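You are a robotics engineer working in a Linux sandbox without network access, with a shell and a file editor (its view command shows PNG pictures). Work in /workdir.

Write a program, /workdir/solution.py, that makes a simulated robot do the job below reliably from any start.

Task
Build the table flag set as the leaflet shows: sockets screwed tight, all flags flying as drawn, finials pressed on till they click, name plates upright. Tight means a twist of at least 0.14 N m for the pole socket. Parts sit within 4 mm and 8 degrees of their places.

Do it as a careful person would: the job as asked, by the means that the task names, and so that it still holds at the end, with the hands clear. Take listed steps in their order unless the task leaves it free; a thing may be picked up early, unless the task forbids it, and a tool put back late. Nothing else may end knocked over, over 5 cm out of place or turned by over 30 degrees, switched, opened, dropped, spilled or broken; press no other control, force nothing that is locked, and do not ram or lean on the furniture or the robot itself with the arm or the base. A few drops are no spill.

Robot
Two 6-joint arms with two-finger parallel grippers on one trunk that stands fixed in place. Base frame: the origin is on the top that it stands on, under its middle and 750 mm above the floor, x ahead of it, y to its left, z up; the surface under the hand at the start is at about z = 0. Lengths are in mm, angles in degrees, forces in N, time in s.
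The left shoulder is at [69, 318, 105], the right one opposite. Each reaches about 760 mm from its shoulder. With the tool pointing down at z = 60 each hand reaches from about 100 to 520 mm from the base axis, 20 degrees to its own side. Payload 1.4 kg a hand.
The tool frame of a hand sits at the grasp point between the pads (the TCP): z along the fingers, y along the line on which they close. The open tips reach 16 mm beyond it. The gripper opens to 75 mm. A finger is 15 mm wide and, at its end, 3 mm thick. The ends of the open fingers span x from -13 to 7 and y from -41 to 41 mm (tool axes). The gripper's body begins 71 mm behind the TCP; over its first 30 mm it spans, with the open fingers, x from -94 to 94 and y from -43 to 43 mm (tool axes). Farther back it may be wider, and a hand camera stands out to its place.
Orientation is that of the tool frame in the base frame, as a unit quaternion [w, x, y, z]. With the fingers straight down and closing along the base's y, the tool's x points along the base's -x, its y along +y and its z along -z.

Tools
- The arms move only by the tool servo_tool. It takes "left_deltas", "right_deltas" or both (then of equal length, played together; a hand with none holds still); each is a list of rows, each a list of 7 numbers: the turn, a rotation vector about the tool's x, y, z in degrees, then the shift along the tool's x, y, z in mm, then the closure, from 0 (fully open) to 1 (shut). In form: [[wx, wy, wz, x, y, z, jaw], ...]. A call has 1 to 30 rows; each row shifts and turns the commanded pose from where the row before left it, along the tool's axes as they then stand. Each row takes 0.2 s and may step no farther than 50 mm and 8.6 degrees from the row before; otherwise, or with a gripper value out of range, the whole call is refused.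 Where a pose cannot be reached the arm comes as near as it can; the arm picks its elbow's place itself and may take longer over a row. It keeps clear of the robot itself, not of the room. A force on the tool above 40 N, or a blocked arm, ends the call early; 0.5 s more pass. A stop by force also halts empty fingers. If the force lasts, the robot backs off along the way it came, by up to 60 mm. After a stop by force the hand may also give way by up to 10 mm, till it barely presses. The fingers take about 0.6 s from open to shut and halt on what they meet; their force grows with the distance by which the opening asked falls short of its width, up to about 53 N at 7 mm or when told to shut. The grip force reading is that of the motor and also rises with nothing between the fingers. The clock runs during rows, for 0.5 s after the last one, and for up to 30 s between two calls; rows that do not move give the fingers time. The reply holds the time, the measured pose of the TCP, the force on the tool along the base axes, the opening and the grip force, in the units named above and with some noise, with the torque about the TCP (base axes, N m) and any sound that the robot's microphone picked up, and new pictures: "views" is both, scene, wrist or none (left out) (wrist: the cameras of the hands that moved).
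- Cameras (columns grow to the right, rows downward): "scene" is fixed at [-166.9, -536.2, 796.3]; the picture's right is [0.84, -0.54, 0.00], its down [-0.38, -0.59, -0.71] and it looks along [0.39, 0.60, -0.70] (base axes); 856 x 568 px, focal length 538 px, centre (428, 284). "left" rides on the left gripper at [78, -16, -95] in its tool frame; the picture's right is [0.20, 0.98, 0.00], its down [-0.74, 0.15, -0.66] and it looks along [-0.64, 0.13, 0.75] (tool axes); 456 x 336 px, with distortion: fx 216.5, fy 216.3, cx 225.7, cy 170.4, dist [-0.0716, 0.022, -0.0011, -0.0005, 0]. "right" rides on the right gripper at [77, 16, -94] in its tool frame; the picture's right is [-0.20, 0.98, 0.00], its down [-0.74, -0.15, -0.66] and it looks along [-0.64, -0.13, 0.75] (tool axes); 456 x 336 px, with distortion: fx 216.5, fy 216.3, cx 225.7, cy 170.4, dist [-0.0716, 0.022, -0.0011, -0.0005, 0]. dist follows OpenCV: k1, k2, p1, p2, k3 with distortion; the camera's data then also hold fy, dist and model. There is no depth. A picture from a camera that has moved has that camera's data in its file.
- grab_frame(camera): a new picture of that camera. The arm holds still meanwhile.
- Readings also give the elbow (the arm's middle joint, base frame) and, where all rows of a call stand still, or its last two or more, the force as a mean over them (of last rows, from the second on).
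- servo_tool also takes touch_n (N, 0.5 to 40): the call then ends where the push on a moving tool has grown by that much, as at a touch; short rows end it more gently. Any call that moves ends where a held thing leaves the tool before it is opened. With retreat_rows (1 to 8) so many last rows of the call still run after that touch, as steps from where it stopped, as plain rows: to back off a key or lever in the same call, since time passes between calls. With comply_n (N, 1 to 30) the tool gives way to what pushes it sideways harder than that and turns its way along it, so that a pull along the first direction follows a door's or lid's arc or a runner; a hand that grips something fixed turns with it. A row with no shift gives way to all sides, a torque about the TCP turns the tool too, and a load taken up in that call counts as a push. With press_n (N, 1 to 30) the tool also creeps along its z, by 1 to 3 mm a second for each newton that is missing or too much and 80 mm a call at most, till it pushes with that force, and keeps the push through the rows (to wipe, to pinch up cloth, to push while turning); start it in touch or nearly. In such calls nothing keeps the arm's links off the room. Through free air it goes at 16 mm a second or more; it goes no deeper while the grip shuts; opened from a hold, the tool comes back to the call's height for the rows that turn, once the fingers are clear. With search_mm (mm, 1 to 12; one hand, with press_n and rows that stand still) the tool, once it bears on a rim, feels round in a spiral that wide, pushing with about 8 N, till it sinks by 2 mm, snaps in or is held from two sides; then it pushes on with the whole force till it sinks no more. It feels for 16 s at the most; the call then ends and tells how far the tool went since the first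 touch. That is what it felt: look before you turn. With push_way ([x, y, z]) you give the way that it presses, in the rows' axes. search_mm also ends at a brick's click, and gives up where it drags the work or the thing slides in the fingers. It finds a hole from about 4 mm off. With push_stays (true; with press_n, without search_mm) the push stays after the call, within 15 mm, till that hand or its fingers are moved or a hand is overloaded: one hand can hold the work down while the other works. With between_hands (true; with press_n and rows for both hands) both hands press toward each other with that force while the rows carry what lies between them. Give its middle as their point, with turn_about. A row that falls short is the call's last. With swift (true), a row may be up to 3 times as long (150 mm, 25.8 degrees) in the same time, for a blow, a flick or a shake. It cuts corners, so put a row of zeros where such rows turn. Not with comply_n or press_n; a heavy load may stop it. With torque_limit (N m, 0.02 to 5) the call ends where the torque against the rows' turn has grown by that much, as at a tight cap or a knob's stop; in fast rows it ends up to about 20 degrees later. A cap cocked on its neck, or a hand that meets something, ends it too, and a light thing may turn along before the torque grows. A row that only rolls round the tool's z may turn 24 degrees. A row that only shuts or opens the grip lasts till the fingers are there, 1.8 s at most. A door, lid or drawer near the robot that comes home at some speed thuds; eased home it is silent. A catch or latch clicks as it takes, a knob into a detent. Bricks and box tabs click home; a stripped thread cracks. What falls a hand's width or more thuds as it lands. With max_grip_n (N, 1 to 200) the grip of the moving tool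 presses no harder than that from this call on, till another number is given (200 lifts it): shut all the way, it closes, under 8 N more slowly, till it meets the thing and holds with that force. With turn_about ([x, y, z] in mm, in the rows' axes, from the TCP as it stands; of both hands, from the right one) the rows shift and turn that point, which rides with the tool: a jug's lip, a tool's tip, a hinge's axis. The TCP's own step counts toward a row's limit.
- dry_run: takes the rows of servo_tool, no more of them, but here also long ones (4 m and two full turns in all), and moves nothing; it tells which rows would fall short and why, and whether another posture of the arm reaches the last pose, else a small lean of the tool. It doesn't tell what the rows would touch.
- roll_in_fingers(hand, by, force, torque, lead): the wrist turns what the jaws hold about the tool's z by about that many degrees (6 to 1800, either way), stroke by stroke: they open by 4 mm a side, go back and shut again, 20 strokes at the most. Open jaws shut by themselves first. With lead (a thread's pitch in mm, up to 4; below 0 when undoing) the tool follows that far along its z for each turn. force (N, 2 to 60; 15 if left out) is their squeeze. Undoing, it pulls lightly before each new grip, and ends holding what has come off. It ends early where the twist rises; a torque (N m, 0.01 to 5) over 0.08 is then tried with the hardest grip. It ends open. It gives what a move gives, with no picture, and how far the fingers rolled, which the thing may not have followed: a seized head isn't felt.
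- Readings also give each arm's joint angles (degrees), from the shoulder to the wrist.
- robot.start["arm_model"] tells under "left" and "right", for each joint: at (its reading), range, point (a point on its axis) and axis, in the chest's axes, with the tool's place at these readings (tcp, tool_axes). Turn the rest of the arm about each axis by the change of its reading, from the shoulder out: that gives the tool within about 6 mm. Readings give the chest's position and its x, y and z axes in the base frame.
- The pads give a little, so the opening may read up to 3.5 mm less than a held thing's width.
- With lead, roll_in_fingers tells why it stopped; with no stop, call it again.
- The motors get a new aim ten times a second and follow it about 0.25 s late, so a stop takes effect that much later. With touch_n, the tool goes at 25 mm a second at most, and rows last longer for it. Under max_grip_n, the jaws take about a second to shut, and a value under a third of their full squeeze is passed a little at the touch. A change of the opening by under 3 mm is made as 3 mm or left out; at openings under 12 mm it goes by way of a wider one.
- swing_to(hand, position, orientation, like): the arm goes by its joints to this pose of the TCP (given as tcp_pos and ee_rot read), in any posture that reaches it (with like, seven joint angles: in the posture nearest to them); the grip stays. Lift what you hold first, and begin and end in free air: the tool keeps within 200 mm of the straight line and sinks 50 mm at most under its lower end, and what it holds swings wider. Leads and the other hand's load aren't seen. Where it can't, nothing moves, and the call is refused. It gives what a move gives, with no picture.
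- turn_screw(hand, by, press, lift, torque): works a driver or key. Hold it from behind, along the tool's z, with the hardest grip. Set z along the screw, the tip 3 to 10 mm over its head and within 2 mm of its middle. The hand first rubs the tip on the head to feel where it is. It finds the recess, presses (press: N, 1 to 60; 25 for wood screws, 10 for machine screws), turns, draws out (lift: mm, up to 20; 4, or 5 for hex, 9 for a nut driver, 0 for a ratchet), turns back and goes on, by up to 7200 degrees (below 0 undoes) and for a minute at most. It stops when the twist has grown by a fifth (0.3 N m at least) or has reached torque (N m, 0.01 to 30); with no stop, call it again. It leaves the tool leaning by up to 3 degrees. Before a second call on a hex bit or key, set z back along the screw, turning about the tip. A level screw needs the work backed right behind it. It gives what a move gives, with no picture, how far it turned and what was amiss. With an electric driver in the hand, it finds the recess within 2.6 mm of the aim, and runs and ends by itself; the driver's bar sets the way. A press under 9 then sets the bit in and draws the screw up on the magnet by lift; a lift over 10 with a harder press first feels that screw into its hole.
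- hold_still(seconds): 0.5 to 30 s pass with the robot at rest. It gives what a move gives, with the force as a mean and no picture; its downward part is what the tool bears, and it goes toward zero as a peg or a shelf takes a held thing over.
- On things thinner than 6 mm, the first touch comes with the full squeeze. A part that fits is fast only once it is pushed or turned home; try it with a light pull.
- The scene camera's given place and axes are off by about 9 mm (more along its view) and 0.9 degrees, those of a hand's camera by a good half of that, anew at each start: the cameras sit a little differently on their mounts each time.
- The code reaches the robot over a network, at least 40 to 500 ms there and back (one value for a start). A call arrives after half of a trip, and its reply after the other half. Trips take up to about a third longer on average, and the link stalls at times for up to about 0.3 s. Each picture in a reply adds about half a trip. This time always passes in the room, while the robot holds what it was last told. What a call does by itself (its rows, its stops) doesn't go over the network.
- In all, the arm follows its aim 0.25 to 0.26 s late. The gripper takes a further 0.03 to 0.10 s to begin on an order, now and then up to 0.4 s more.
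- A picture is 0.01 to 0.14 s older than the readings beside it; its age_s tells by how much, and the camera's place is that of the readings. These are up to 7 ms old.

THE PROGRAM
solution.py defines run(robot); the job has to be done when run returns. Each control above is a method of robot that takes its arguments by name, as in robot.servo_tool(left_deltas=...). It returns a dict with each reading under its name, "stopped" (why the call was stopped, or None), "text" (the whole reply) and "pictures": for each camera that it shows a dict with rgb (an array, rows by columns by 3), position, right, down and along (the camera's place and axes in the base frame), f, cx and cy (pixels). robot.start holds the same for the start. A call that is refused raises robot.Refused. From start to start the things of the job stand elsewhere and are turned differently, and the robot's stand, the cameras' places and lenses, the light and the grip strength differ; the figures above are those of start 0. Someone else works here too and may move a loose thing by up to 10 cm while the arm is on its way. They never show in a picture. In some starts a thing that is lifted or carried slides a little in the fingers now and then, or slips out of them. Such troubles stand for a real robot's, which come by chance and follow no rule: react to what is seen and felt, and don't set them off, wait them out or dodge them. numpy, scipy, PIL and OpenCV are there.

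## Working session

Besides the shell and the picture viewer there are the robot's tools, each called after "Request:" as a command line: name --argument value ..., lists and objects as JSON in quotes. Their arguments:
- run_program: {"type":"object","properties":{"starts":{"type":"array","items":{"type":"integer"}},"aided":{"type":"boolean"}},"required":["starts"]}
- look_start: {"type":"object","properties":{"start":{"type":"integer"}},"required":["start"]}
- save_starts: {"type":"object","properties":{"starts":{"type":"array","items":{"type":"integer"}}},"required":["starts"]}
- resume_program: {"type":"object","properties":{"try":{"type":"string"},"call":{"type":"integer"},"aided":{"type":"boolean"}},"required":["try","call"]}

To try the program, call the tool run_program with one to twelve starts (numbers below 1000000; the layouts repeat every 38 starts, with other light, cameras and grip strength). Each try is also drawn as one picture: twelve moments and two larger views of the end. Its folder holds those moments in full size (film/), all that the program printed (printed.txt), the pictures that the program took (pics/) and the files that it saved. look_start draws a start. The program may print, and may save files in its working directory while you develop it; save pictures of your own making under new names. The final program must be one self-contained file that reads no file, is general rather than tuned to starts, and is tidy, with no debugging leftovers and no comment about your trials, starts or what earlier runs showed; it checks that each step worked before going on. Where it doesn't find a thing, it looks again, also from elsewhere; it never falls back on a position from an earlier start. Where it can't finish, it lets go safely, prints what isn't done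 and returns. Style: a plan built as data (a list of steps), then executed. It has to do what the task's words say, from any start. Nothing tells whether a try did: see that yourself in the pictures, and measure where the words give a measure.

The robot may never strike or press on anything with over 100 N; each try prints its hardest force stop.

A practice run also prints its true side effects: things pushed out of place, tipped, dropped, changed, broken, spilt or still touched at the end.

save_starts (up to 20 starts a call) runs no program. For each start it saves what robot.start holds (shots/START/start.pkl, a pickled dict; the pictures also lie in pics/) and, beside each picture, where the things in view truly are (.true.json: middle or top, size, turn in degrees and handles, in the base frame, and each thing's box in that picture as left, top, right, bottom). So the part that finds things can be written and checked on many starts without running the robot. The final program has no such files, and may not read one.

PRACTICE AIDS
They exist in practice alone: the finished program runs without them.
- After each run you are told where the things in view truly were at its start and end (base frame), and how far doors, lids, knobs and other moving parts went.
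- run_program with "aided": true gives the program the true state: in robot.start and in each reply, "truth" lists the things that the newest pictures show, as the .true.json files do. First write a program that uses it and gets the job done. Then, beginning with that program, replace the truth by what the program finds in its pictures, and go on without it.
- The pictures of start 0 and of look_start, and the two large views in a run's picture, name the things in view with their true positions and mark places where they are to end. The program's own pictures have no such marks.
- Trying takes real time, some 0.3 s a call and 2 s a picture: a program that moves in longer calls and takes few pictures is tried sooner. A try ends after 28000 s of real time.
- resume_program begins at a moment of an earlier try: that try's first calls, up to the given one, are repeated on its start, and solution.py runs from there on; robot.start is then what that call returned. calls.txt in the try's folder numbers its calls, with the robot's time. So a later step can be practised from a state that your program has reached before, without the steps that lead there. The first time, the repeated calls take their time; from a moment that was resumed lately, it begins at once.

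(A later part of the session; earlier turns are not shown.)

View /workdir/v/a.png

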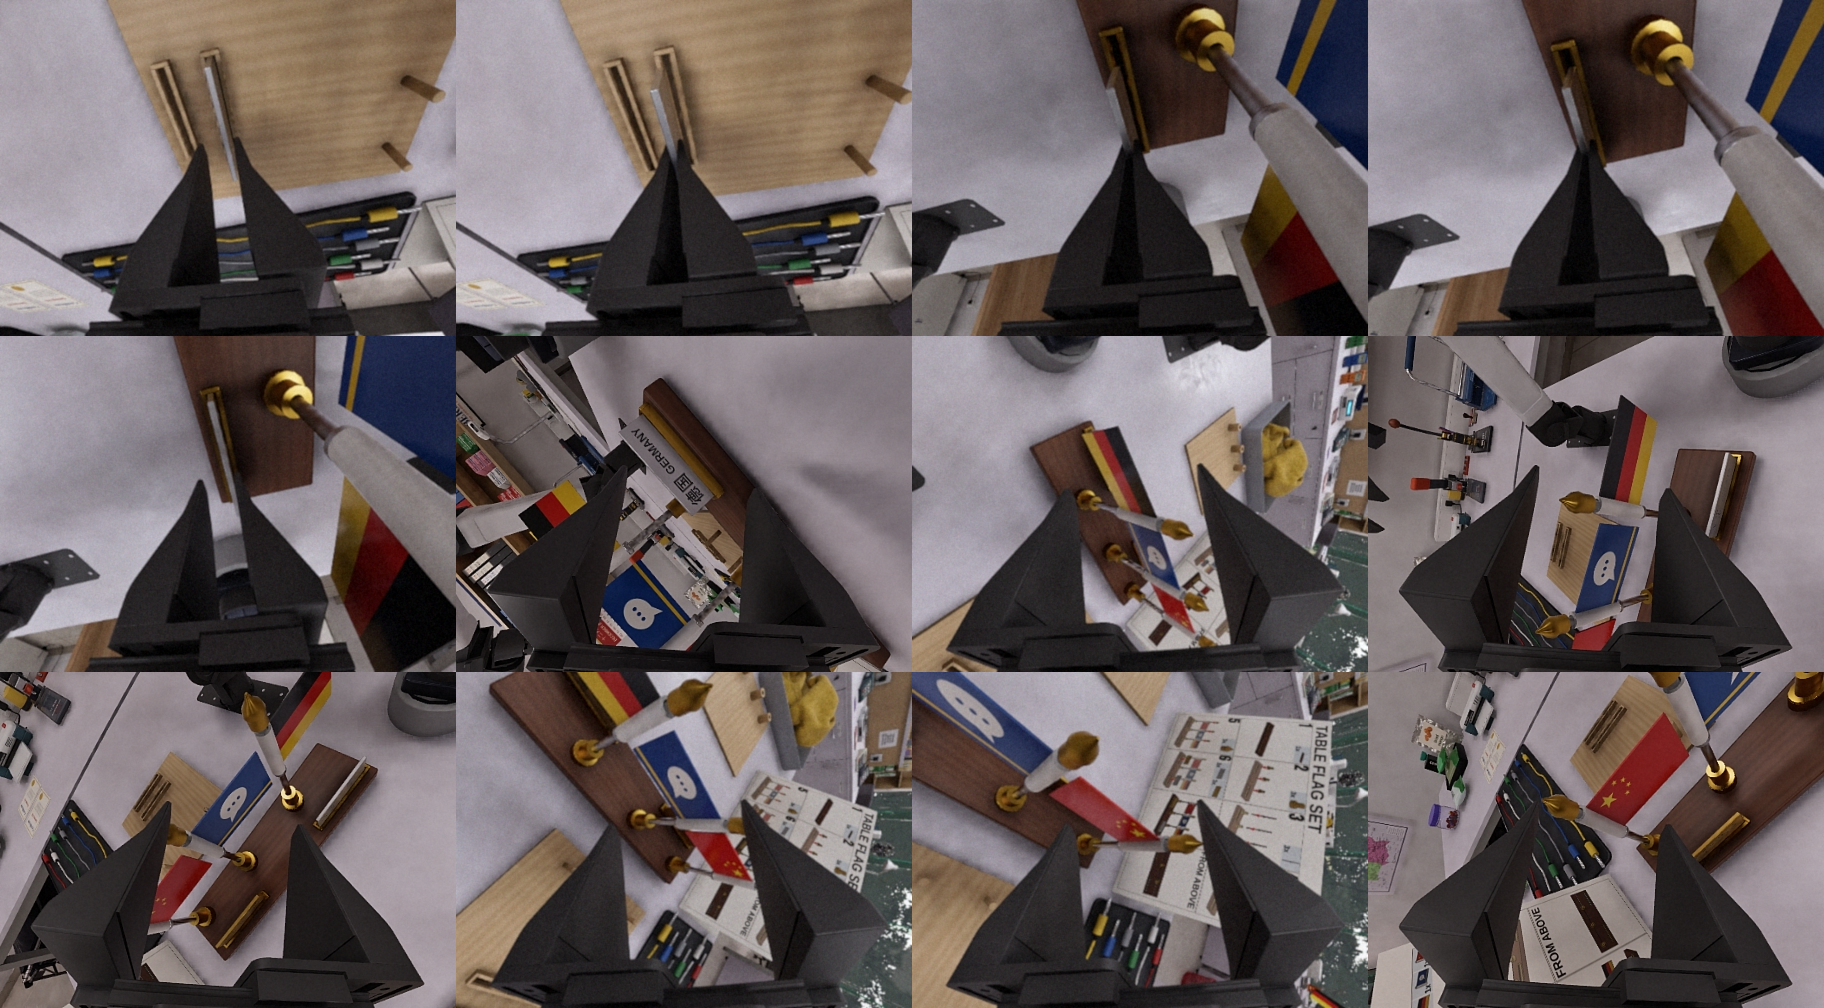

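Request:
look_start --start 117

```text
clock: 0.0
left_tcp_pos: [399.0, 295.7, 129.4]
left_ee_rot: [-0.002, 0.005, 1.0, -0.005]
left_wrist_force: [-0.2, -1.4, 0.3]
left_wrist_torque: [-0.02, -0.03, -0.02]
left_gripper_width: 75.0
left_grasp_force: 0.0
left_joint angles: [0.4, 25.3, 0.0, 72.6, 82.3, 89.4, -0.2]
left_elbow: [192.9, 299.0, 344.0]
right_tcp_pos: [395.8, -294.4, 124.6]
right_ee_rot: [-0.01, 0.001, 1.0, 0.006]
right_wrist_force: [-0.4, -0.2, 0.2]
right_wrist_torque: [0.03, 0.02, 0.02]
right_gripper_width: 75.0
right_grasp_force: 0.0
right_joint angles: [0.5, 25.3, 0.0, 73.8, 81.9, 89.3, 0.6]
right_elbow: [193.2, -298.9, 344.2]
chest position: [0.0, 0.1, 104.9]
chest axes: [[1.0, 0.0, 0.0], [0.0, 1.0, 0.0], [0.0, 0.0, 1.0]]
pictures: runs/050_start117/pics/000_scene.png, runs/050_start117/pics/000_right.png, runs/050_start117/pics/000_left.png
```

```bash
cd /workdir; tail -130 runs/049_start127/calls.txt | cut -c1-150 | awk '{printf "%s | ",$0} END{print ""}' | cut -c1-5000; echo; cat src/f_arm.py
```

```text
1344 3254.7 s dry_run | 1345 3261.2 s servo_tool | 1346 3262.2 s servo_tool | 1347 3262.9 s dry_run | 1348 3268.5 s servo_tool | 1349 3271.6 s servo_tool | 1350 3273.4 s servo_tool | 1351 3275.8 s servo_tool | 1352 3276.1 s dry_run | 1353 3278.1 s servo_tool | 1354 3280.5 s servo_tool | 1355 3281.5 s servo_tool | 1356 3281.9 s dry_run | 1357 3283.5 s servo_tool | 1358 3284.4 s servo_tool | 1359 3285.6 s swing_to | 1360 3288.2 s servo_tool | 1361 3289.2 s servo_tool | 1362 3290.1 s dry_run | 1363 3295.3 s servo_tool | 1364 3296.3 s servo_tool | 1365 3297.1 s dry_run | 1366 3302.3 s servo_tool | 1367 3305.4 s servo_tool | 1368 3308.1 s servo_tool | 1369 3310.7 s servo_tool | 1370 3313.3 s servo_tool | 1371 3314.9 s servo_tool | 1372 3317.4 s servo_tool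 | 1373 3317.9 s dry_run | 1374 3319.4 s servo_tool | 1375 3321.9 s servo_tool | 1376 3322.9 s servo_tool | 1377 3323.3 s dry_run | 1378 3324.9 s servo_tool | 1379 3325.9 s servo_tool | 1380 3327.0 s swing_to | 1381 3329.6 s servo_tool | 1382 3330.6 s servo_tool | 1383 3331.8 s dry_run | 1384 3337.4 s servo_tool | 1385 3338.3 s servo_tool | 1386 3339.1 s dry_run | 1387 3344.8 s servo_tool | 1388 3347.9 s servo_tool | 1389 3350.5 s servo_tool | 1390 3353.1 s servo_tool | 1391 3355.8 s servo_tool | 1392 3357.6 s servo_tool | 1393 3360.0 s servo_tool | 1394 3360.3 s dry_run | 1395 3361.7 s servo_tool | 1396 3364.0 s servo_tool | 1397 3365.0 s servo_tool | 1398 3365.5 s dry_run | 1399 3367.0 s servo_tool | 1400 3368.0 s servo_tool | 1401 3369.7 s swing_to | 1402 3372.3 s servo_tool | 1403 3373.3 s servo_tool | 1404 3374.2 s dry_run | 1405 3379.6 s servo_tool | 1406 3380.6 s servo_tool | 1407 3381.4 s dry_run | 1408 3386.8 s servo_tool | 1409 3389.9 s servo_tool | 1410 3392.4 s servo_tool | 1411 3394.2 s servo_tool | 1412 3396.8 s servo_tool | 1413 3397.1 s dry_run | 1414 3399.7 s servo_tool | 1415 3399.9 s dry_run | 1416 3401.7 s servo_tool | 1417 3404.1 s servo_tool | 1418 3405.0 s servo_tool | 1419 3405.5 s dry_run | 1420 3407.1 s servo_tool | 1421 3408.1 s servo_tool | 1422 3409.3 s swing_to | 1423 3412.0 s servo_tool | 1424 3413.0 s servo_tool | 1425 3413.9 s dry_run | 1426 3419.5 s servo_tool | 1427 3420.6 s servo_tool | 1428 3421.8 s swing_to | 1429 3422.4 s dry_run | 1430 3428.1 s servo_tool | 1431 3431.3 s servo_tool | 1432 3433.8 s servo_tool | 1433 3436.5 s servo_tool | 1434 3439.1 s servo_tool | 1435 3440.7 s servo_tool | 1436 3443.2 s servo_tool | 1437 3443.5 s dry_run | 1438 3445.8 s servo_tool | 1439 3446.8 s servo_tool | 1440 3447.9 s dry_run | 1441 3453.1 s servo_tool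 | 1442 3454.0 s servo_tool | 1443 3454.6 s dry_run | 1444 3458.0 s servo_tool | 1445 3458.5 s dry_run | 1446 3464.9 s servo_tool | 1447 3465.8 s servo_tool | 1448 3466.8 s dry_run | 1449 3469.0 s servo_tool | 1450 3471.0 s servo_tool | 1451 3476.3 s servo_tool | 1452 3477.9 s servo_tool | 1453 3479.7 s servo_tool | 1454 3481.4 s servo_tool | 1455 3481.9 s dry_run | 1456 3484.5 s servo_tool | 1457 3486.9 s servo_tool | 1458 3487.8 s servo_tool | 1459 3488.5 s dry_run | 1460 3495.3 s servo_tool | 1461 3496.7 s servo_tool | 1462 3497.0 s dry_run | 1463 3500.3 s servo_tool | 1464 3501.3 s swing_to | 1465 3501.8 s dry_run | 1466 3506.5 s servo_tool | 1467 3507.6 s servo_tool | 1468 3509.1 s dry_run | 1469 3515.9 s servo_tool | 1470 3517.4 s servo_tool | 1471 3518.3 s servo_tool | 1472 3519.0 s dry_run | 1473 3525.6 s servo_tool | 



# ---------------------------------------------------------------- the arms

STIFFNESS = np.radians([80, 80, 80, 10, 10, 10])  # N m per degree
SHAKE = np.outer((1.5, -1.1, 0.7, -0.3, 0), (0.35, 0.65, -0.45, -0.5, -0.55, 0.45))
ROW_MM, ROW_DEGREES = 48.0, 8.3
SHORTFALL = re.compile(r"\(row (\d+): .*?short by ([\d.]+) mm")


def friction(q):
    """Degrees that each joint trails its aim."""
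    return np.array([0.25, 0.27, 0.1, 0.48, 0.48, 0.43]) + (0, 0.09, 0.13, 0.02, 0.03, 0) * np.abs(weight_torques(q)) / STIFFNESS


def eased(count):
    """Shares of a way, from its first step to its end, that begin and end gently."""
    steps = np.minimum(1, np.minimum(np.arange(count) + 0.8, np.arange(count)[::-1] * 0.8 + 0.3) / 2.2)
    return np.cumsum(steps) / steps.sum()


class Arm:
    """One arm. It is told true poses; it turns them into what the motors must read, and leads their friction."""

    def __init__(self, robot, name):
        self.robot, self.name, self.side = robot, name, SIDES[name]
        self.stated_root = shift(60, 300 * self.side)
        self.build = Build(self.side, np.eye(4))
        self.gains = np.ones(3)
        self.held, self.grips, self.grasp, self.taken = None, None, None, None
        self.riders = {}  # things that are stuck to the held one, with their poses in its frame
        self.opening = OPENING
        self.way, self.bias = np.zeros(6), np.zeros(6)
        self.stale = np.inf  # rows since the commanded pose was set afresh; endless once it is no longer known
        self.shunned, self.heard = [], ""  # postures that the robot wouldn't take; sounds
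        self.take_readings(robot.start)
        self.aim, self.arrived = self.read, self.tool

    def take_readings(self, reply):
        self.reply = reply
        angles, mirror = reply[f"{self.name}_joint angles"], -self.side
        read = np.array([mirror * angles[0], angles[1], angles[3], angles[4], mirror * (angles[5] - 90), mirror * angles[6]])
        frames = links(self.stated_root, read)
        rates = np.radians(1000 * np.array([joint_torques(frames, frames[6, :3, 3], way) for way in np.eye(3)]))
        miss = reply[f"{self.name}_tcp_pos"] - frames[6, :3, 3]
        self.read = read + rates.T @ np.linalg.solve(rates @ rates.T + 12 * np.eye(3), miss)
        self.heard += reply.get("heard") or ""
        for thing, at in self.load().items():
            thing.pose = self.tool @ at
        self.width, self.squeeze = reply[f"{self.name}_gripper_width"], reply[f"{self.name}_grasp_force"]
        self.force = np.array(reply[f"{self.name}_wrist_force"])

    @property
    def joints(self):
        return self.build.true_joints(self.read, self.way)

    @property
    def tool(self):
        return self.frames(self.joints)[6]

    def frames(self, q):
        return links(self.build.root, q, self.build.tool)

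    def solve(self, tool):
        return solve_joints(self.build.root, tool, self.build.tool)

    def leeway(self, q):
        """Degrees left to the nearest joint limit; far below 0 where there is no posture."""
        read = q - self.build.zero
        return np.nan_to_num(np.minimum(read - JOINT_LOW, JOINT_HIGH - read).min(-1), nan=-99)

    def steps(self, aims):
        """The tool's steps from each of these joint aims to the next, as shift and turn."""
        tools = links(self.stated_root, np.clip(aims, JOINT_LOW + 0.3, JOINT_HIGH - 0.3))[:, 6]
        return untwist(inverse(tools[:-1]) @ tools[1:])

    def rows(self, steps):
        jaw = float(np.clip(1 - self.opening / OPENING, 0, 1))
        return {f"{self.name}_deltas": [[*map(float, step[3:]), *map(float, step[:3]), jaw] for step in steps]}

    def first_short(self, aims):
        """The number of the first of these aims that the robot says it would fall short of, or None."""
        asked = np.unique(np.linspace(0, len(aims) - 1, 30).round().astype(int))
        short = SHORTFALL.search(self.robot.dry_run(**self.rows(self.steps([self.aim, *aims[asked]])))["text"])
        return asked[int(short[1]) - 1] if short else None

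    def drive(self, aims, **options):
        """Sends the joints through these aims, and tells why they were stopped, if they were."""
        steps = []
        for aim in np.clip(aims, JOINT_LOW + 0.3, JOINT_HIGH - 0.3):
            splits = (self.steps(np.linspace(self.aim, aim, count)) for count in itertools.count(2))
            steps += list(next(split for split in splits if length(split[:, :3]).max() < ROW_MM and length(split[:, 3:]).max() < ROW_DEGREES))
            self.aim = aim
        for first in range(0, len(steps), 30):
            self.take_readings(self.robot.servo_tool(**self.rows(steps[first:first + 30]), **options))
            short = SHORTFALL.search(self.reply["text"])
            stop = self.reply["stopped"] or short and float(short[2]) >= 3 and "the pose is out of its reach"
            self.stale += np.inf if stop or short else len(steps[first:first + 30])
            if stop:
                self.aim = self.read
                self.shunned += [self.joints] * bool(short)
                return stop
        return None

    def servo(self, aims, **options):
        stop = self.drive(aims, **options)
        if stop:
            raise Trouble(f"the {self.name} arm was stopped: {stop}")

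    def renew_aim(self, after=0):
        """Sets the commanded pose afresh if it has drifted for so many rows, or is not known. Only for use in free air."""
        if self.stale < after:
            return
        aim = np.clip(self.read, JOINT_LOW + 1, JOINT_HIGH - 1)
        tool, mirror = links(self.stated_root, aim)[6], -self.side
        like = [mirror * aim[0], aim[1], 0, aim[2], aim[3], mirror * aim[4] + 90, mirror * aim[5]]
        reply = self.robot.swing_to(hand=self.name, position=tool[:3, 3].tolist(), like=[float(a) for a in like],
                                    orientation=np.roll(Rotation.from_matrix(tool[:3, :3]).as_quat(), 1).tolist())
        self.aim, self.stale, self.bias = aim, 0, np.zeros(6)
        self.take_readings(reply)

    def aims_for(self, path):
        """Aims that take the joints through true angles in spite of their friction, and the way that each then went last."""
        last, way, aims = self.joints, self.way, []
        lead = np.clip(self.aim - self.read, -friction(last) - 0.4, friction(last) + 0.4)
        for q, usual in zip(path, friction(path)):
            most = np.maximum(usual, np.abs(lead) - 0.03 * np.abs(q - last))
            lead = np.clip(lead + 2 * (q - last), np.where(lead < 0, -most, -usual), np.where(lead > 0, most, usual))
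            way, last = np.clip(way + (q - last) / 0.15, -1, 1), q
            aims.append(self.build.read_joints(q, way) + lead)
        return np.array(aims), way

    def follow(self, path, **options):
        """Moves through true joint angles, a row for each."""
        aims, self.way = self.aims_for(np.array(path))
        self.servo(aims, **options)

    def travel(self, stops):
        """Moves in straight lines of the joints through the given postures, and tells whether it got there.

        Of a way that the robot wouldn't follow, no more is tried than the very beginning; an arm that is held up goes back."""
        path, last = [], self.joints
        for stop in stops:
            tools = self.frames(np.linspace(last, stop, 8))[:, 6]
            steps = untwist(inverse(tools[:-1]) @ tools[1:])
            rows = max(7 * length(steps[:, :3]).max() / 44, 7 * length(steps[:, 3:]).max() / 7.6, np.abs(stop - last).max() / 7)
            path += list(last + (stop - last) * eased(int(rows) + 4)[:, None])
            last = stop
        aims, way = self.aims_for(np.array(path))
        short = self.first_short(aims)
        if short is not None:
            if short < 3:
                self.drive(aims[:5])
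            else:
                self.shunned.append(path[short])
            return False
        self.way = way
        self.servo(aims)
        self.bias, self.arrived = np.zeros(6), self.tool
        if np.abs(self.aim - self.read).max() < 3:
            return True
        print("    held up", self.name, self.aim - self.read, self.force, self.stale)
        if self.stale < np.inf:
            self.shunned.append(self.joints)
            self.servo(aims[::-1])
        if np.abs(self.aim - self.read).max() >= 3:
            self.aim, self.stale = self.read, np.inf
        return False

    def postures(self, tools):
        path = self.solve(tools)
        if self.leeway(path).min() < -1.5:
            raise Trouble(f"the {self.name} arm can't reach that far")
        return path

    def glide(self, goal, step=10.0, **options):
        """Moves the tool in a straight line, by at most step mm a row."""
        way = offset(goal, self.tool)
        count = int(max(length(way[:3]), 2.5 * length(way[3:])) / step + 2.5)
        self.follow(self.postures(nudge(self.tool, way * eased(count)[:, None])), **options)

    def settle(self, posture):
        """Shakes the joints loose from their friction round a posture."""
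        self.servo(self.build.read_joints(posture, 0) + SHAKE)
        self.way = np.zeros(6)

    def line_up(self, goal, way, within, tries=3, point=(0, 0, 0)):
        """Comes up to a pose along a way, after shaking the joints loose, till a point of the tool is near enough to its line.

        Tells how near that is."""
        path = self.postures(pose(position=np.outer(np.linspace(-9, 0, 5), way)) @ goal)
        going = np.clip((path[-1] - path[0]) / 0.7, -1, 1)
        wanted = self.build.read_joints(path, going)
        for gain in (0.7, 0.5, 0.4, 0.4)[:tries]:
            self.servo(np.concatenate([wanted[0] + SHAKE, wanted[1:] + friction(path[-1]) * going]) + self.bias)
            self.way, self.bias = going, np.clip(self.bias + gain * (wanted[-1] - self.read), -2, 2)
            miss = carry(self.tool, [point])[0] - carry(goal, [point])[0]
            miss = length(miss - 0.6 * (miss @ way) * way)
            if miss < within:
                break
        print("      line up", gain, miss, self.bias, self.stale)
        return miss

    def push_offset(self, q, force, way=-UP):
        """What to add to the joint aims for the fingertips to push with a force, straight down or another way."""
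        frames = self.frames(q)
        return joint_torques(frames, carry(frames[..., 6, :, :], [(0, 0, 9)])[..., 0, :], force * way) / STIFFNESS

    def set_opening(self, opening, **options):
        self.opening = opening
        self.servo([self.aim] * 2, **options)

    def look(self):
        """A new picture from this hand, at rest."""
        self.servo([self.aim], views="wrist")
        pictures = self.reply.get("pictures") or {}
        if self.name not in pictures:
            pictures = self.robot.grab_frame(camera=self.name)["pictures"]
        view = View(pictures[self.name])
        view.side, view.read, view.way, view.width = self.side, self.read, self.way, self.width
        return self.place_view(view)

    def place_view(self, view):
        tool = self.frames(self.build.true_joints(view.read, view.way))[6]
        view.place(tool, tool @ self.build.camera, self.gains)
        return view

    def body(self, q):
        """The balls of the arm's links, without the gripper."""
        frames = self.frames(q)
        return np.concatenate([moved_balls(frames[..., k, :, :], balls) for k, balls in enumerate(LINK_BALLS)], -2)

    def load(self):
        """The things that the hand carries, with their poses in tool axes."""
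        things = {self.held: np.eye(4), **self.riders} if self.held else {}
        return {thing: inverse(self.grasp) @ at for thing, at in things.items()}

    def hand(self, width, skip=()):
        """The balls of the gripper and of what it carries, in tool axes."""
        load = [moved_balls(at, thing.kind.balls) for thing, at in self.load().items() if thing not in skip]
        return np.concatenate([gripper_balls(self.side, width), *load])
```

```bash
cd /workdir && cat src/g_planning.py; sed -n 50,200p src/j_moves.py
```

```text
# ---------------------------------------------------------------- keeping clear

FAR = 30.0  # clearances beyond this all count the same
TRAVEL_MARGIN = 14.0
RETREATS = ((0, 35), (40, 0), (0, 80), (40, 60), (90, 0), (0, 140), (90, 120))  # back along the fingers, and up
JOINT_WEIGHTS = np.array([1.3, 1.3, 1.1, 1, 1, 0.9])


def cheap_first(items, costs, most):
    order = np.argsort(costs)[:min(most, np.isfinite(costs).sum())]
    return items[order], costs[order]


def gap_to_things(balls, things):
    """For each set of balls (..., n, 4), the least gap to the table and the things."""
    flat = balls.reshape(-1, 4)
    gaps = np.minimum(flat[:, 2] - flat[:, 3], FAR)
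    lows, highs = (flat[:, :3] - flat[:, 3:] - FAR).T.copy(), (flat[:, :3] + flat[:, 3:] + FAR).T.copy()
    low_all, high_all = lows.min(1), highs.max(1)
    for thing in things:
        low, high = thing.bounds()
        if (low < high_all).all() and (high > low_all).all():
            near = np.flatnonzero(np.all([(lows[k] < high[k]) & (highs[k] > low[k]) for k in range(3)], 0))
            if len(near):
                gaps[near] = np.minimum(gaps[near], thing.distance(flat[near, :3]) - flat[near, 3])
    return gaps.reshape(balls.shape[:-1]).min(-1)


def gap_between(some, others):
    apart = length(some[..., :, None, :3] - others[..., None, :, :3]) - some[..., :, None, 3] - others[..., None, :, 3]
    return apart.min((-1, -2))


class Space:
    """The room that one arm has: things stand in it, and the other arm keeps still in the given posture."""

    def __init__(self, arm, things, other, other_joints, hand, skip=()):
        self.arm, self.things, self.hand = arm, things, hand
        rough = other.hand(other.width, skip)[2 * len(FINGER_BALLS) - 1:]
        self.other = np.concatenate([other.body(other_joints), moved_balls(other.frames(other_joints)[6], np.concatenate([rough, FINGER_HULL]))])

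    def gaps(self, q):
        """For each posture, the least gap to what stands round the arm, and that to itself or to a posture that it must avoid."""
        q = np.atleast_2d(q)
        if len(q) > 400:
            return np.concatenate([self.gaps(part) for part in np.array_split(q, len(q) // 300 + 1)])
        frames, body = self.arm.frames(q), self.arm.body(q)
        tool, wrist = frames[:, 6], carry(inverse(self.arm.build.root), frames[:, 4, :3, 3])
        hand, guarded = moved_balls(tool, self.hand), moved_balls(tool, GUARDED_HULL)
        rough = np.concatenate([hand[:, 2 * len(FINGER_BALLS)::2], hand[:, 2 * len(FINGER_BALLS) + len(HAND_BALLS)][:, None],
                                moved_balls(tool, FINGER_HULL)], 1)
        outer = [gap_to_things(np.concatenate([hand, body[:, 4:]], 1), self.things),
                 gap_between(np.concatenate([rough, body[:, 6:]], 1), self.other) - 10]
        own = [gap_between(rough, body[:, :12]) - 4, gap_between(guarded, body[:, 2:3]), gap_between(guarded, GUARDED_FEET),
               gap_between(guarded, self.other[:3]) - 36,
               1.5 * (q[:, 2] - 25), length(wrist[:, :2]) - 60]  # the elbow stretched; the wrist over the first joint
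        shunned = [2 * (length((q - posture) * JOINT_WEIGHTS) - 10) for posture in self.arm.shunned]
        return np.column_stack([np.min(outer, 0), np.min(own + shunned, 0)])

    def clearance(self, q):
        return self.gaps(q).min(1)

    def route(self, start, goal, margin=TRAVEL_MARGIN):
        """Postures through which the arm gets from start to goal in straight lines of its joints, or None."""
        arm, ends = self.arm, np.array([start, goal])
        end_tools, end_gaps = arm.frames(ends)[:, 6], self.gaps(ends)

        def advance(a, b):
            """How far the way from one posture to another is free."""
            line = np.linspace(a, b, int(np.abs(a - b).max() / 1.6) + 3)
            for first in range(0, len(line), 24):
                tools = arm.frames(line[first:first + 24])[:, 6]
                away = length(tools[:, None, :3, 3] - end_tools[:, :3, 3]) + 50 * length(tools[:, None, :3, Z] - end_tools[:, :3, Z])
                tight = (self.gaps(line[first:first + 24]) < np.minimum(margin, (end_gaps - 1.5 + 0.12 * away[..., None]).min(1))).any(1)
                if tight.any():
                    return line[int(0.8 * (first + tight.argmax()))]
            return b

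        def grow(tree, target):
            chain = tree[length((np.array([chain[-1] for chain in tree]) - target) * JOINT_WEIGHTS).argmin()]
            longer = chain + [advance(chain[-1], target)]
            tree += [longer] * int(np.abs(longer[-1] - chain[-1]).max() > 2)
            return longer

        def shortened(chain):
            last = next((k for k in range(len(chain) - 1, 1, -1) if advance(chain[0], chain[k]) is chain[k]), 1)
            return [chain[last]] + (shortened(chain[last:]) if last < len(chain) - 1 else [])

        if advance(start, goal) is goal:
            return [goal]
        rng, trees, routes = np.random.default_rng(0), ([[start]], [[goal]]), []
        for count in range(900):
            own, other = trees[count % 2], trees[1 - count % 2]
            root = own[rng.integers(len(own)) * (count >= 2 * len(RETREATS))][-1]
            if count < 2 * len(RETREATS) or rng.random() < 0.4:
                tool, (back, up) = arm.frames(root)[6], RETREATS[count // 2 % len(RETREATS)]
                target = arm.solve(nudge(tool, np.r_[up * UP - back * tool[:3, Z], 0, 0, 0]
                                         + rng.normal(size=6) * (count > 30) * (15, 15, 15, 8, 8, 8)))
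            else:
                target = root + rng.choice([0, 0.5]) * (ends.mean(0) - root) + rng.normal(size=6) * rng.choice([8, 16, 30]) - (0, 10, 0, 5, 0, 0)
            if np.isfinite(target).all():
                one = grow(own, np.clip(target, JOINT_LOW + arm.build.zero + 3, JOINT_HIGH + arm.build.zero - 3))
                two = grow(other, one[-1])
                if two[-1] is one[-1]:
                    routes.append(shortened((one + two[-2::-1])[::1 - count % 2 * 2]))
            if len(routes) * count > 60:
                break
        if not routes and margin > 8:
            return self.route(start, goal, margin - 3.5)
        return min(routes, key=lambda stops: (length(np.diff([start] + stops, axis=0) * JOINT_WEIGHTS) + 25).sum(), default=None)


@dataclass
class Move:
    cost: float
    arm: Arm
    grips: Grips
    grasp: np.ndarray
    goal: np.ndarray
    resting: np.ndarray = None  # how the thing will lie, if the goal is only a stop on the table


def work_hand(arm, opening):
    """The gripper's balls as it opens for a grip, shrunk toward the tips by what these may come nearer."""
    balls = gripper_balls(arm.side, opening)
    balls[:, 3] -= np.interp(balls[:, 2], (-30, 5), (0, NEEDED - 0.3))
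    return balls


def reach_costs(arm, tools, rise):
    """What it costs to come near the joints' limits at these tool poses, on the way in and above them."""
    postures = arm.solve(np.array([tools, tools @ shift(z=-APPROACH), shift(z=rise) @ tools]))
    leeway, elbow = arm.leeway(postures).min(0), np.nan_to_num(postures[..., 2]).min(0)
    return np.where((leeway > 2.5) & (elbow > 37), 2 * ramp(leeway, 16, 2) ** 2 + 5 * ramp(elbow, 70, 37) ** 2, np.inf)


def push_costs(arm, tools, force):
    """What it costs in the wrist's strain to push down with a force at these tool poses."""
    postures = np.nan_to_num(arm.solve(tools))
    strain = arm.push_offset(postures, force)
    return np.where(arm.leeway(postures + strain) > 0, (np.abs(strain).max(-1) / 20) ** 2, np.inf)


def room_costs(space, tools, rise):
    """What it costs to come near the things round about at these tool poses, on the way in and above them."""
    costs = np.zeros(len(tools))
    for T in (tools, tools @ shift(z=-APPROACH / 2), tools @ shift(z=-APPROACH), shift(z=rise / 2) @ tools, shift(z=rise) @ tools):
        alive = np.flatnonzero(np.isfinite(costs))
        if len(alive):
            room = space.clearance(np.nan_to_num(space.arm.solve(T[alive])))
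            costs[alive] = np.maximum(costs[alive], np.where(room > 1.5, 3 * ramp(room, 16, NEEDED) ** 2 + 6 * ramp(room, NEEDED, 1.5), np.inf))
    return costs


def above_table(tools, hand):
    return (tools[:, 2, :3] @ hand[:, :3].T + tools[:, 2, 3:] - hand[:, 3]).min(1) > NEEDED - 1


def likeness_to(tools, earlier):
    """For each pose of the tool, to how many of some earlier ones it comes near."""
    return sum(np.exp(-length(tools[:, :3, 3] - tool[:3, 3]) / 40 - length(tools[:, :3, Z] - tool[:3, Z]) / 0.5) for tool in earlier)


def pick_options(cell, arm, thing, grips, rise, skip=()):
    """The grips, cheapest first, by which an arm can take a thing and lift it by rise, with their costs."""
    sunk = -gap_to_things(moved_balls(thing.pose, np.pad(thing.kind.corners, ((0, 0), (0, 1)))), cell.all(POLE_BOARD, FLAG_BOARD, LEADS))
    tools, hand = shift(z=np.clip(sunk, 0, 3)) @ thing.pose @ grips.tools, work_hand(arm, grips.opening)
    alive = np.flatnonzero((np.abs(tools[:, 2, Y]) < 0.55) & (tools[:, 2, Z] < 0.2) & above_table(tools, hand))
    costs = grips.costs[alive] + reach_costs(arm, tools[alive], rise) + 8 * tools[alive, 2, Y] ** 2
    costs += 7 * likeness_to(tools[alive], thing.missed)
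    alive, costs = cheap_first(alive, costs, 900)
    alive, costs = cheap_first(alive, costs + room_costs(cell.space(arm, hand, [thing, *skip]), tools[alive], rise), 400)
    return grips.tools[alive], costs


def cheapest_move(cell, arm, thing, grips, grasps, costs, goals, goal_costs, rise, skip=(), force=0):
    """The best pair of one of the grasps and one of the goals, where the thing comes down from rise above it."""
    if not len(grasps) or not len(goals):
        return None
    goal, grasp = grid(np.arange(len(goals)), np.arange(len(grasps)))
    totals = costs[grasp] + (goal_costs + np.zeros(len(goals)))[goal]
    order, space, best = np.argsort(totals, kind="stable"), cell.space(arm, work_hand(arm, grips.opening), [thing, *skip]), None
    for pairs in np.array_split(order, len(order) // 3000 + 1):
        if best is not None and totals[pairs[0]] > best.cost - 0.3:
            break
        pairs = pairs[above_table(goals[goal[pairs]] @ grasps[grasp[pairs]], space.hand)]
        tools = goals[goal[pairs]] @ grasps[grasp[pairs]]
        sums = totals[pairs] + reach_costs(arm, tools, rise) + (push_costs(arm, tools, force) if force else 0) + 4 * likeness_to(tools, thing.failed)
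        pairs, sums = cheap_first(pairs, sums, 600)
        for first in range(0, len(pairs), 100):
            if best is not None and sums[first] > best.cost - 0.3:
                break
            batch = pairs[first:first + 100]
            tools = goals[goal[batch]] @ grasps[grasp[batch]]
            full = sums[first:first + 100] + room_costs(space, tools, rise)
            if force:
                strained = arm.solve(tools) + arm.push_offset(arm.solve(tools), force)
                full[space.gaps(strained)[:, 1] < 0] = np.inf
            if full.min() < (np.inf if best is None else best.cost):
                best = Move(full.min(), arm, grips, grasps[grasp[batch[full.argmin()]]], goals[goal[batch[full.argmin()]]])
    return best


def cheapest(moves):
    return min((move for move in moves if move is not None), key=lambda move: move.cost, default=None)


def all_round(at, step=15):
    """A pose, turned to every heading about its own z."""
    return at @ turn(Z, np.arange(0, 360, step))


def squared_up(T):
    """The pose of a round part, turned about its own z till its y is level and its x points down."""
    return T @ turn(Z, np.degrees(np.arctan2(-T[2, Y], -T[2, X])))
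```

```bash
cd /workdir && python build.py dev.py x3.py && sed -n 1,75p dev.py | cut -c1-220
```

```text
# development helpers, appended to the program in practice runs only
import pickle,time,sys,os,glob,json,io,traceback
np.set_printoptions(precision=2,suppress=True,linewidth=170)
class Logged:
    def __init__(s,robot): s.r=robot; s.start=robot.start; s.Refused=robot.Refused; s.log=[]; s.n=0; s.last=robot.start; s.truth=robot.start.get('truth')
    def __getattr__(s,name):
        if name.startswith('__'): raise AttributeError(name)
        def f(**k):
            r=getattr(s.r,name)(**k)
            if name!='dry_run': s.n+=1; s.last=r
            if r.get('truth'): s.truth=r['truth']
            s.log.append((name,k,{a:b for a,b in r.items() if a!='pictures'})); return r
        return f
_look=Arm.look
def _logged_look(self):
    v=_look(self); v.call=self.robot.n; v.clock=self.reply['clock']; save_view(v,self); return v
Arm.look=_logged_look
def save_view(v,arm):
    d={k:getattr(v,k) for k in ('side','read','way','width','camera','tool','gains','call','clock')}; d['png']=cv2.imencode('.png',v.rgb)[1]
    d['things']=[(t.kind.name,t.pose.copy(),t is arm.held) for t in CELL[0].things[3:]] if CELL else []; d['truth']=arm.robot.truth
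    os.makedirs('views',exist_ok=True); pickle.dump(d,open(f'views/{v.call:04d}.pkl','wb'))
CELL=[]
def _named():
    out={}
    for k,v in globals().items():
        if isinstance(v,type) and v.__module__==Arm.__module__ or isinstance(v,(Kind,Thing,Grips)): out[k]=v
        elif isinstance(v,(tuple,list)) and v and isinstance(v[0],(Kind,Thing,Grips)): out.update({f'{k}{i}':x for i,x in enumerate(v)})
    return out
def checkpoint(cell,index,label,state=None):
    ids={id(v):k for k,v in _named().items()}; ids[id(cell.robot)]='robot'
    class P(pickle.Pickler):
        def persistent_id(s,o): return ids.get(id(o))
    r=cell.robot.last
    for a in cell.arms: a.reply={k:v for k,v in a.reply.items() if k!='pictures'}
    with open(f'ck_{cell.robot.n:04d}.pkl','wb') as f:
        pickle.dump((r['clock'],list(r['left_joint angles'])+list(r['right_joint angles']),cell.robot.n,index,label),f); P(f).dump((cell,state))
    print(f'== ck {cell.robot.n} clock {r["clock"]:.0f} cpu {time.process_time():.0f} next {index} {label}')
def restore(robot):
    r=robot.start; me=np.array(list(r['left_joint angles'])+list(r['right_joint angles'])); best=None
    for fn in sorted(glob.glob('/workdir/runs/*/ck_*.pkl')):
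        try: c,q,n,i,l=pickle.load(open(fn,'rb'))
        except Exception: continue
        d=abs(c-r['clock'])*.2+np.abs(me-q).max()
        if best is None or d<=best[0]: best=(d,fn)
    named=_named(); named['robot']=robot
    class U(pickle.Unpickler):
        def persistent_load(s,k): return named[k]
    with open(best[1],'rb') as f:
        c,q,n,i,l=pickle.load(f); cell,state=U(f).load()
    robot.n=n; print('resumed',best,i,l)
    for a in cell.arms: a.riders=getattr(a,'riders',{}); a.take_readings(r)
    cell.busy=None
    for t in cell.things: t.pose=twist(untwist(t.pose))
    return cell,i,state
def begin(robot):
    robot=Logged(robot)
    cell,i,state=restore(robot) if robot.start['clock']>5 else (Cell(robot),0,None)
    CELL.append(cell); return cell,i,state
def finish(cell):
    pickle.dump(dict(calls=cell.robot.log),open('log.pkl','wb')); print('end clock',cell.robot.last['clock'],'cpu',round(time.process_time()),'calls',cell.robot.n)
def truths(cell,*names):
    T=cell.robot.truth or []
    if not isinstance(T,list): T=sum([v if isinstance(v,list) else v['things'] for v in T.values()],[])
    out=[]
    for t in T:
        if any(n in t['name'] for n in names) and 'yaw' in t:
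            s=(t['name'],t['centre'],t['yaw'],t['tilt'])
            if s not in out: out.append(s)
    return out
def state_line(arm,tag=''):
    r=arm.reply; n=arm.name
    print(tag,'part',arm.held.pose[:3,3] if arm.held else arm.tool[:3,3],'lag',arm.aim-arm.read,'F',r[n+'_wrist_force'],'T',r[n+'_wrist_torque'],'w',arm.width,[l for l in r['text'].split('\n') if not l.startswith(('left'
def raw(arm,rows,**k):
    jaw=float(np.clip(1-arm.opening/OPENING,0,1))
    arm.take_readings(arm.robot.servo_tool(**{arm.name+'_deltas':[[*map(float,r),jaw] for r in rows]},**k))
```

Request:
run_program --starts '[117,127]'

```text
start 117: the program ran to its end; ended at 1041 s after 433 calls; force stops 0; side effects: none; picture: runs/051_start117/film.png
truly, at the start (base frame, mm): flag set base middle [250.0, -97.0, 17.0], turned -167.0 degrees; flag pole middle [241.0, 265.0, 87.0], turned -90.0 degrees; chinese table flag middle [358.0, -352.0, 37.0], turned -90.0 degrees; flag pole middle [298.0, 265.0, 87.0], turned -90.0 degrees; office flag middle [386.0, -248.0, 8.0], turned -88.0 degrees; flag pole middle [358.0, 265.0, 87.0], turned -90.0 degrees; german table flag middle [266.0, -392.0, 12.0], turned 170.0 degrees; china name plate middle [298.0, -485.0, 25.0], turned 0.0 degrees; germany name plate middle [298.0, -450.0, 25.0], turned 0.0 degrees; pole socket middle [129.0, 206.0, 12.0], turned 11.0 degrees; finial middle [413.0, 222.0, 8.0], turned -87.0 degrees; pole socket middle [243.0, 110.0, 20.0], turned -162.0 degrees; finial middle [258.0, 174.0, 16.0], turned -120.0 degrees; pole socket middle [391.0, 137.0, 20.0], turned -155.0 degrees; yellow plug middle [453.0, -275.0, 12.0], turned 89.0 degrees; blue plug middle [487.0, -305.0,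 11.0], turned 2.0 degrees
truly, at the end (base frame, mm): flag set base middle [250.0, -97.0, 17.0], turned -167.0 degrees; flag pole middle [241.0, 265.0, 87.0], turned -90.0 degrees; chinese table flag middle [358.0, -352.0, 37.0], turned -90.0 degrees; office flag middle [386.0, -248.0, 8.0], turned -88.0 degrees; german table flag middle [266.0, -392.0, 12.0], turned 170.0 degrees; china name plate middle [298.0, -485.0, 25.0], turned 0.0 degrees; germany name plate middle [298.0, -450.0, 25.0], turned 0.0 degrees; pole socket middle [129.0, 206.0, 12.0], turned 11.0 degrees; finial middle [413.0, 222.0, 8.0], turned -87.0 degrees; pole socket middle [385.0, -84.0, 41.0], turned 99.0 degrees; pole socket middle [181.0, -132.0, 41.0], turned -144.0 degrees; finial middle [246.0, 300.0, 16.0], turned 123.0 degrees; yellow t-shirt middle [434.0, 454.0, 50.0], its own corners (two of the hem, then the upper outer ends) [[476.0, 549.0, 6.0], [458.0, 520.0, 6.0], [395.0, 551.0, 34.0], [408.0, 549.0, 8.0]], the middle of its top edge [412.0, 396.0, 84.0], 12% lying open; flag board middle [298.0, -395.0, 21.0], turned -90.0 degrees; shirt basket middle [428.0, 450.0, 30.0], turned -90.0 degrees; yellow lead middle [453.0, -485.0, 7.0]
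13 left; 7 troubles

start 127: the program ran to its end; ended at 3220 s after 1354 calls; force stops 0; side effects: none; picture: runs/051_start127/film.png
truly, at the start (base frame, mm): flag set base middle [267.0, 0.0, 17.0], turned -111.0 degrees; flag pole middle [288.0, 365.0, 87.0], turned -90.0 degrees; chinese table flag middle [426.0, -152.0, 8.0], turned -57.0 degrees; flag pole middle [348.0, 365.0, 87.0], turned -90.0 degrees; office flag middle [288.0, -252.0, 37.0], turned -90.0 degrees; flag pole middle [408.0, 365.0, 87.0], turned -90.0 degrees; german table flag middle [348.0, -252.0, 37.0], turned -90.0 degrees; china name plate middle [348.0, -385.0, 25.0], turned 0.0 degrees; germany name plate middle [348.0, -350.0, 25.0], turned 0.0 degrees; pole socket middle [267.0, 437.0, 14.0], turned 127.0 degrees; finial middle [292.0, 237.0, 16.0], turned 171.0 degrees; pole socket middle [389.0, 229.0, 22.0], turned 130.0 degrees; finial middle [333.0, 207.0, 16.0], turned 91.0 degrees; pole socket middle [241.0, 301.0, 15.0], turned 56.0 degrees; finial middle [482.0, 292.0, 8.0], turned 28.0 degrees; flag board middle [348.0, -295.0, 21.0], turned -90.0 degrees
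truly, at the end (base frame, mm): flag set base middle [266.0, 1.0, 17.0], turned -111.0 degrees; flag pole middle [332.0, 118.0, 115.0], turned -148.0 degrees; chinese table flag middle [319.0, 77.0, 146.0], turned -108.0 degrees; flag pole middle [256.0, -79.0, 115.0], turned -171.0 degrees; office flag middle [279.0, -21.0, 146.0], turned -110.0 degrees; flag pole middle [294.0, 19.0, 115.0], turned -164.0 degrees; german table flag middle [240.0, -118.0, 146.0], turned -111.0 degrees; china name plate middle [272.0, 100.0, 39.0], turned 69.0 degrees; germany name plate middle [199.0, -91.0, 39.0], turned 69.0 degrees; pole socket middle [294.0, 22.0, 41.0], turned -16.0 degrees; finial middle [332.0, 114.0, 199.0], turned 85.0 degrees; pole socket middle [257.0, -76.0, 41.0], turned 77.0 degrees; finial middle [293.0, 16.0, 199.0], turned 158.0 degrees; pole socket middle [331.0, 120.0, 41.0], turned 48.0 degrees; finial middle [255.0, -82.0, 199.0], turned -98.0 degrees; pole board middle [347.0, 296.0, 18.0], turned -90.0 degrees
0 left; 4 troubles
```

```bash
cd /workdir && cp solution_049.py solution.py; python sm.py 051; grep -v "line up" runs/051_start117/out.txt | cut -c1-170 | grep -n -E "^##|socket|shove|TROU|miss|held up|move" | head -70; sed -n '/^## stand the Germany plate/,/^## check/p' runs/051_start127/out.txt | grep -v "line up" | cut -c1-170 | head -60
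```

```text
051_start117  [0 loorou0] [63@137 finpar0] [71@196 pulapaanyflathaarestutog0] [71@196 scrChisoctig0] !84 the hand doesn't get square to the socket
  [84@247 scroffsoctig0] !103 the right arm was stopped: stopped in row 8 (right hand): the held thi !104 the socket is not between the fingers
  [104@303 scrGersoctig0] [215@623 scrChisoctig1] [320@933 scroffsoctig1] !327 no way is found to move the socket
  [327@955 scroffsoctig2] !332 no way is found to move the socket
  [332@978 scroffsoctig3] !338 no way is found to move the socket
  [338@1000 scroffsoctig4] !342 no way is found to move the socket
  [342@1016 scroffsoctig5] !347 no way is found to move the socket
  [342@1016 end] | ['end clock 1041.0 cpu 129 calls 348']
051_start127  [0 loorou0] [63@154 finpar0] [95@324 pulapaanyflathaarestutog0] [95@324 scrChisoctig0] [191@651 scroffsoctig0] !209 the base has moved
  [214@706 scrGersoctig0] !249 the socket doesn't screw onto its stud
  [250@801 scroffsoctig1] [364@1159 scrGersoctig1] ? !380 the socket is not in its seat
  [380@1210 scrGersoctig2] [502@1605 staChipolsoc0] [548@1728 staoffpolsoc0] [589@1838 staGerpolsoc0] [635@1952 flyGerfla0] !645 the German flag has moved (0.05 0.27)
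  [645@1985 flyofffla0] [691@2114 flyChifla0] [744@2272 flyGerfla1] slid [819@2496 preChifin0] [855@2596 preofffin0] [895@2704 preGerfin0] slid [978@2912 staChiplaslo0] slid [1023@3032 staGerplaslo0] [1068@3150 chethaallflastiflyasdra0] [1068@3150 end] | ['the flag set is built', 'end clock 3219.8 cpu 224 calls 1088']
1:## look round 0
4:## find the parts 0
6:## pull apart any flags that are stuck together 0
7:== ck 71 clock 196 cpu 43 next 0 screw the China socket tight
8:## screw the China socket tight 0
9:    socket scores 0.84 0.91 (known 0.84 0.91), 1.4 mm from where it was, lean 102
10:    move: left cost 9.3 w 17.3 grasp at [-10.35   0.    37.08] tilt 60 goal [290.    40.     4.03] lean 15
13:    pick miss [-11.12   9.59  15.13   0.22   0.26  -0.03]
14:TROUBLE at call 84 []
15:screw the China socket tight: the hand doesn't get square to the socket
16:== ck 84 clock 247 cpu 57 next 0 screw the office socket tight
17:## screw the office socket tight 0
18:    held up left [-0.69  4.2  -0.   -3.9   0.24 -1.1 ] [ 0.4 -0.9  1.6] 173
19:    socket scores 0.87 0.95 (known 0.87 0.95), 0.8 mm from where it was, lean 101
20:    move: right cost 8.8 w 17.3 grasp at [-9.99 -2.68 37.08] tilt 60 goal [281.93 -99.05  22.08] lean 0
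23:    pick miss [ 0.34  0.09  2.03  0.42 -0.24 -0.11]
26:    move: right cost 6.2 w 17.3 grasp at [-10.29  -2.4   32.01] tilt 58 goal [290.    40.     4.03] lean 15
27:TROUBLE at call 103 ['stopped in row 8 (right hand): the held thing left the tool; the commanded pose is now the measured one']
28:screw the office socket tight: the right arm was stopped: stopped in row 8 (right hand): the held thing left the tool; the commanded pose is now the measured one
29:TROUBLE at call 104 []
30:back off: the socket is not between the fingers
31:== ck 104 clock 303 cpu 67 next 0 screw the Germany socket tight
32:## screw the Germany socket tight 0
33:    socket scores 0.82 0.93 (known 0.04 0.18), 42.2 mm from where it was, lean 104
34:    socket scores 0.86 0.93 (known 0.04 0.17), 42.3 mm from where it was, lean 104
36:    move: right cost 16.7 w 17.3 grasp at [-11.42  -3.06  34.16] tilt 75 goal [130.   80.    6.9] lean 28
39:    pick miss [-0.45 -0.83  1.56 -0.05  0.14  0.07]
42:    move: right cost 10.8 w 17.3 grasp at [-11.47  -2.78  31.9 ] tilt 73 goal [ 130.  -480.     6.9] lean 28
44:    set down miss [ 0.92 -0.34  3.13  0.1  -0.48 -0.12]
45:    socket scores 0.65 0.93 (known 0.31 0.38), 7.3 mm from where it was, lean 0
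46:    socket scores 0.69 0.92 (known 0.49 0.58), 7.8 mm from where it was, lean 0
47:    move: right cost 0.2 w 17.3 grasp at [-2.91  0.   36.  ] tilt 0 goal [ 180.4  -125.8    22.23] lean 0
49:    pick miss [-0.63  0.94  0.16  0.44  0.11 -0.17]
51:    move: right cost 0.0 w 17.3 grasp at [-3.28 -0.17 36.26] tilt 1 goal [ 180.4  -125.8    22.23] lean 0
73:== ck 215 clock 623 cpu 85 next 0 screw the China socket tight
74:## screw the China socket tight 1
75:    socket scores 0.85 0.92 (known 0.85 0.92), 3.6 mm from where it was, lean 101
76:    move: left cost 15.5 w 17.3 grasp at [-11.18   0.    35.67] tilt 68 goal [290.    40.     5.61] lean 22
79:    pick miss [-3.84 -1.66 -0.55 -0.25  0.45 -0.27]
82:    move: left cost 6.7 w 17.3 grasp at [-8.93 -0.3  38.09] tilt 67 goal [290.    40.     5.61] lean 22
84:    set down miss [-3.54  0.06 -0.2   0.5   0.46 -0.24]
85:    socket scores 0.68 0.95 (known 0.68 0.95), 5.3 mm from where it was, lean 0
86:    move: right cost 0.4 w 17.3 grasp at [ 2.98 -0.8  39.18] tilt 8 goal [384.66 -73.07  22.17] lean 0
88:    pick miss [-0.89 -1.15 -1.52 -0.29  0.29  0.03]
90:    move: right cost 0.0 w 17.3 grasp at [ 1.55 -0.12 37.13] tilt 7 goal [384.66 -73.07  22.17] lean 0
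112:== ck 320 clock 933 cpu 102 next 0 screw the office socket tight
113:## screw the office socket tight 1
114:    socket scores 0.69 0.90 (known 0.69 0.90), 1.6 mm from where it was, lean 102
115:TROUBLE at call 327 []
116:screw the office socket tight: no way is found to move the socket
117:== ck 327 clock 955 cpu 108 next 0 screw the office socket tight
118:## screw the office socket tight 2
119:    socket scores 0.71 0.94 (known 0.71 0.94), 2.0 mm from where it was, lean 101
120:TROUBLE at call 332 []
121:screw the office socket tight: no way is found to move the socket
122:== ck 332 clock 978 cpu 113 next 0 screw the office socket tight
123:## screw the office socket tight 3
124:    socket scores 0.72 0.95 (known 0.72 0.95), 1.3 mm from where it was, lean 101
125:TROUBLE at call 338 []
126:screw the office socket tight: no way is found to move the socket
127:== ck 338 clock 1000 cpu 119 next 0 screw the office socket tight
128:## screw the office socket tight 4
129:    socket scores 0.68 0.92 (known 0.68 0.92), 0.6 mm from where it was, lean 102
130:TROUBLE at call 342 []
131:screw the office socket tight: no way is found to move the socket
132:== ck 342 clock 1016 cpu 124 next 0 screw the office socket tight
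133:## screw the office socket tight 5
134:    socket scores 0.71 0.94 (known 0.71 0.94), 0.4 mm from where it was, lean 102
135:TROUBLE at call 347 []
136:screw the office socket tight: no way is found to move the socket
## stand the Germany plate in its slot 0
    Germany plate scores 0.94 0.94 (known 0.94 0.94), 2.0 mm from where it was, lean 0
    move: right cost 3.4 w 3.8 grasp at [-3.66  0.   34.48] tilt 10 goal [200.9  -91.93  23.27] lean 4
    confirmed 0.93 0.97 [-0.15  0.11 -0.48 -0.09  0.34 -0.06]
    flag board seen 0.88 0.84 [-1.63 -1.1  -0.3 ] [-0.04 -0.06 -0.26]
    pick miss [-1.17  0.39 -0.73  0.04  0.29  0.11]
    in hand: width 3.1 support 0.84 n 35 [-0.05  0.16 -0.25 -0.35  1.96 -0.01] [0.62 0.25 0.91 0.29 1.3  0.34]
    flag board seen 0.88 0.84 [-0.89 -0.3  -0.38] [-0.08 -0.07  0.01]
    move: right cost 5.4 w 3.8 grasp at [-5.44 -0.21 31.95] tilt 11 goal [200.9  -91.93  23.27] lean 4
    in hand: width 3.1 support 0.91 n 36 [-0.89  0.18 -0.79  0.78 -0.72  0.73] [0.71 0.25 0.9  0.29 1.35 0.38]
    base seen 0.47 0.85 [ 1.61  0.78 -0.42] [ 0.05 -0.2  -0.15]
    in hand: width 3.1 support 0.98 n 36 [-0.73 -0.08 -0.24 -0.22  0.5  -0.4 ] [0.52 0.24 0.9  0.28 0.98 0.28]
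    base seen 0.46 0.85 [-1.04 -0.18  0.06] [0.01 0.12 0.21]
    peck [0. 0.] above [0.07 0.58 3.12] reached [ 1.54 -0.04 -6.83] [ 0.1 -0.2  1.9]
    slid 1.6 [-43.36  -0.05   0.56]
    pushed to (0.8, 1, 7.0) [-0.34 -0.72  0.12] [-5.97  2.22 -0.49] 3.4
    pushed to (1.5, 1, 7.0) [-1.76 -0.79  0.08] [-5.9   2.24 -0.55] 3.4
    pushed to (2.5, 0.6, 4) [-1.81 -0.09  0.02] [-3.58  1.23 -0.49] 3.4
    pushed to (3, 0.6, 1) [-2.33  0.41 -0.2 ] [-0.95  0.43 -0.2 ] 3.4
    pushed to (4, 0.4, -1, 2) [-2.74  0.04  1.08] [ 0.96 -0.13 -1.1 ] 3.4
    pushed to (4, 0.3, -1, -2) [-2.96 -0.02  1.19] [ 1.14 -0.3   1.  ] 3.4
    pushed to (7, 0, 0) [-2.83  0.61  1.01] [ 0.83 -0.41  0.12] 3.4
    base seen 0.55 0.86 [ 0.75 -0.48 -0.67] [ 0.02 -0.09 -0.07]
    base seen 0.07 0.53 [ 5.56 -3.72 -0.65] [-0.09  0.29  0.17]
    lettering 0.5 2.5500000000000007 1.5490848650611173 aside -0.0 way [-0.3   0.89  0.35] True
    base seen 0.06 0.42 [-6.97  3.29  0.63] [ 0.08  0.21 -0.13]
    lettering 0.5 1.8000000000000007 1.332229961697145 aside -0.0 way [0.56 0.82 0.05] True
== ck 1068 clock 3150 cpu 220 next 0 check that all flags still fly as drawn
## check that all flags still fly as drawn 0
```

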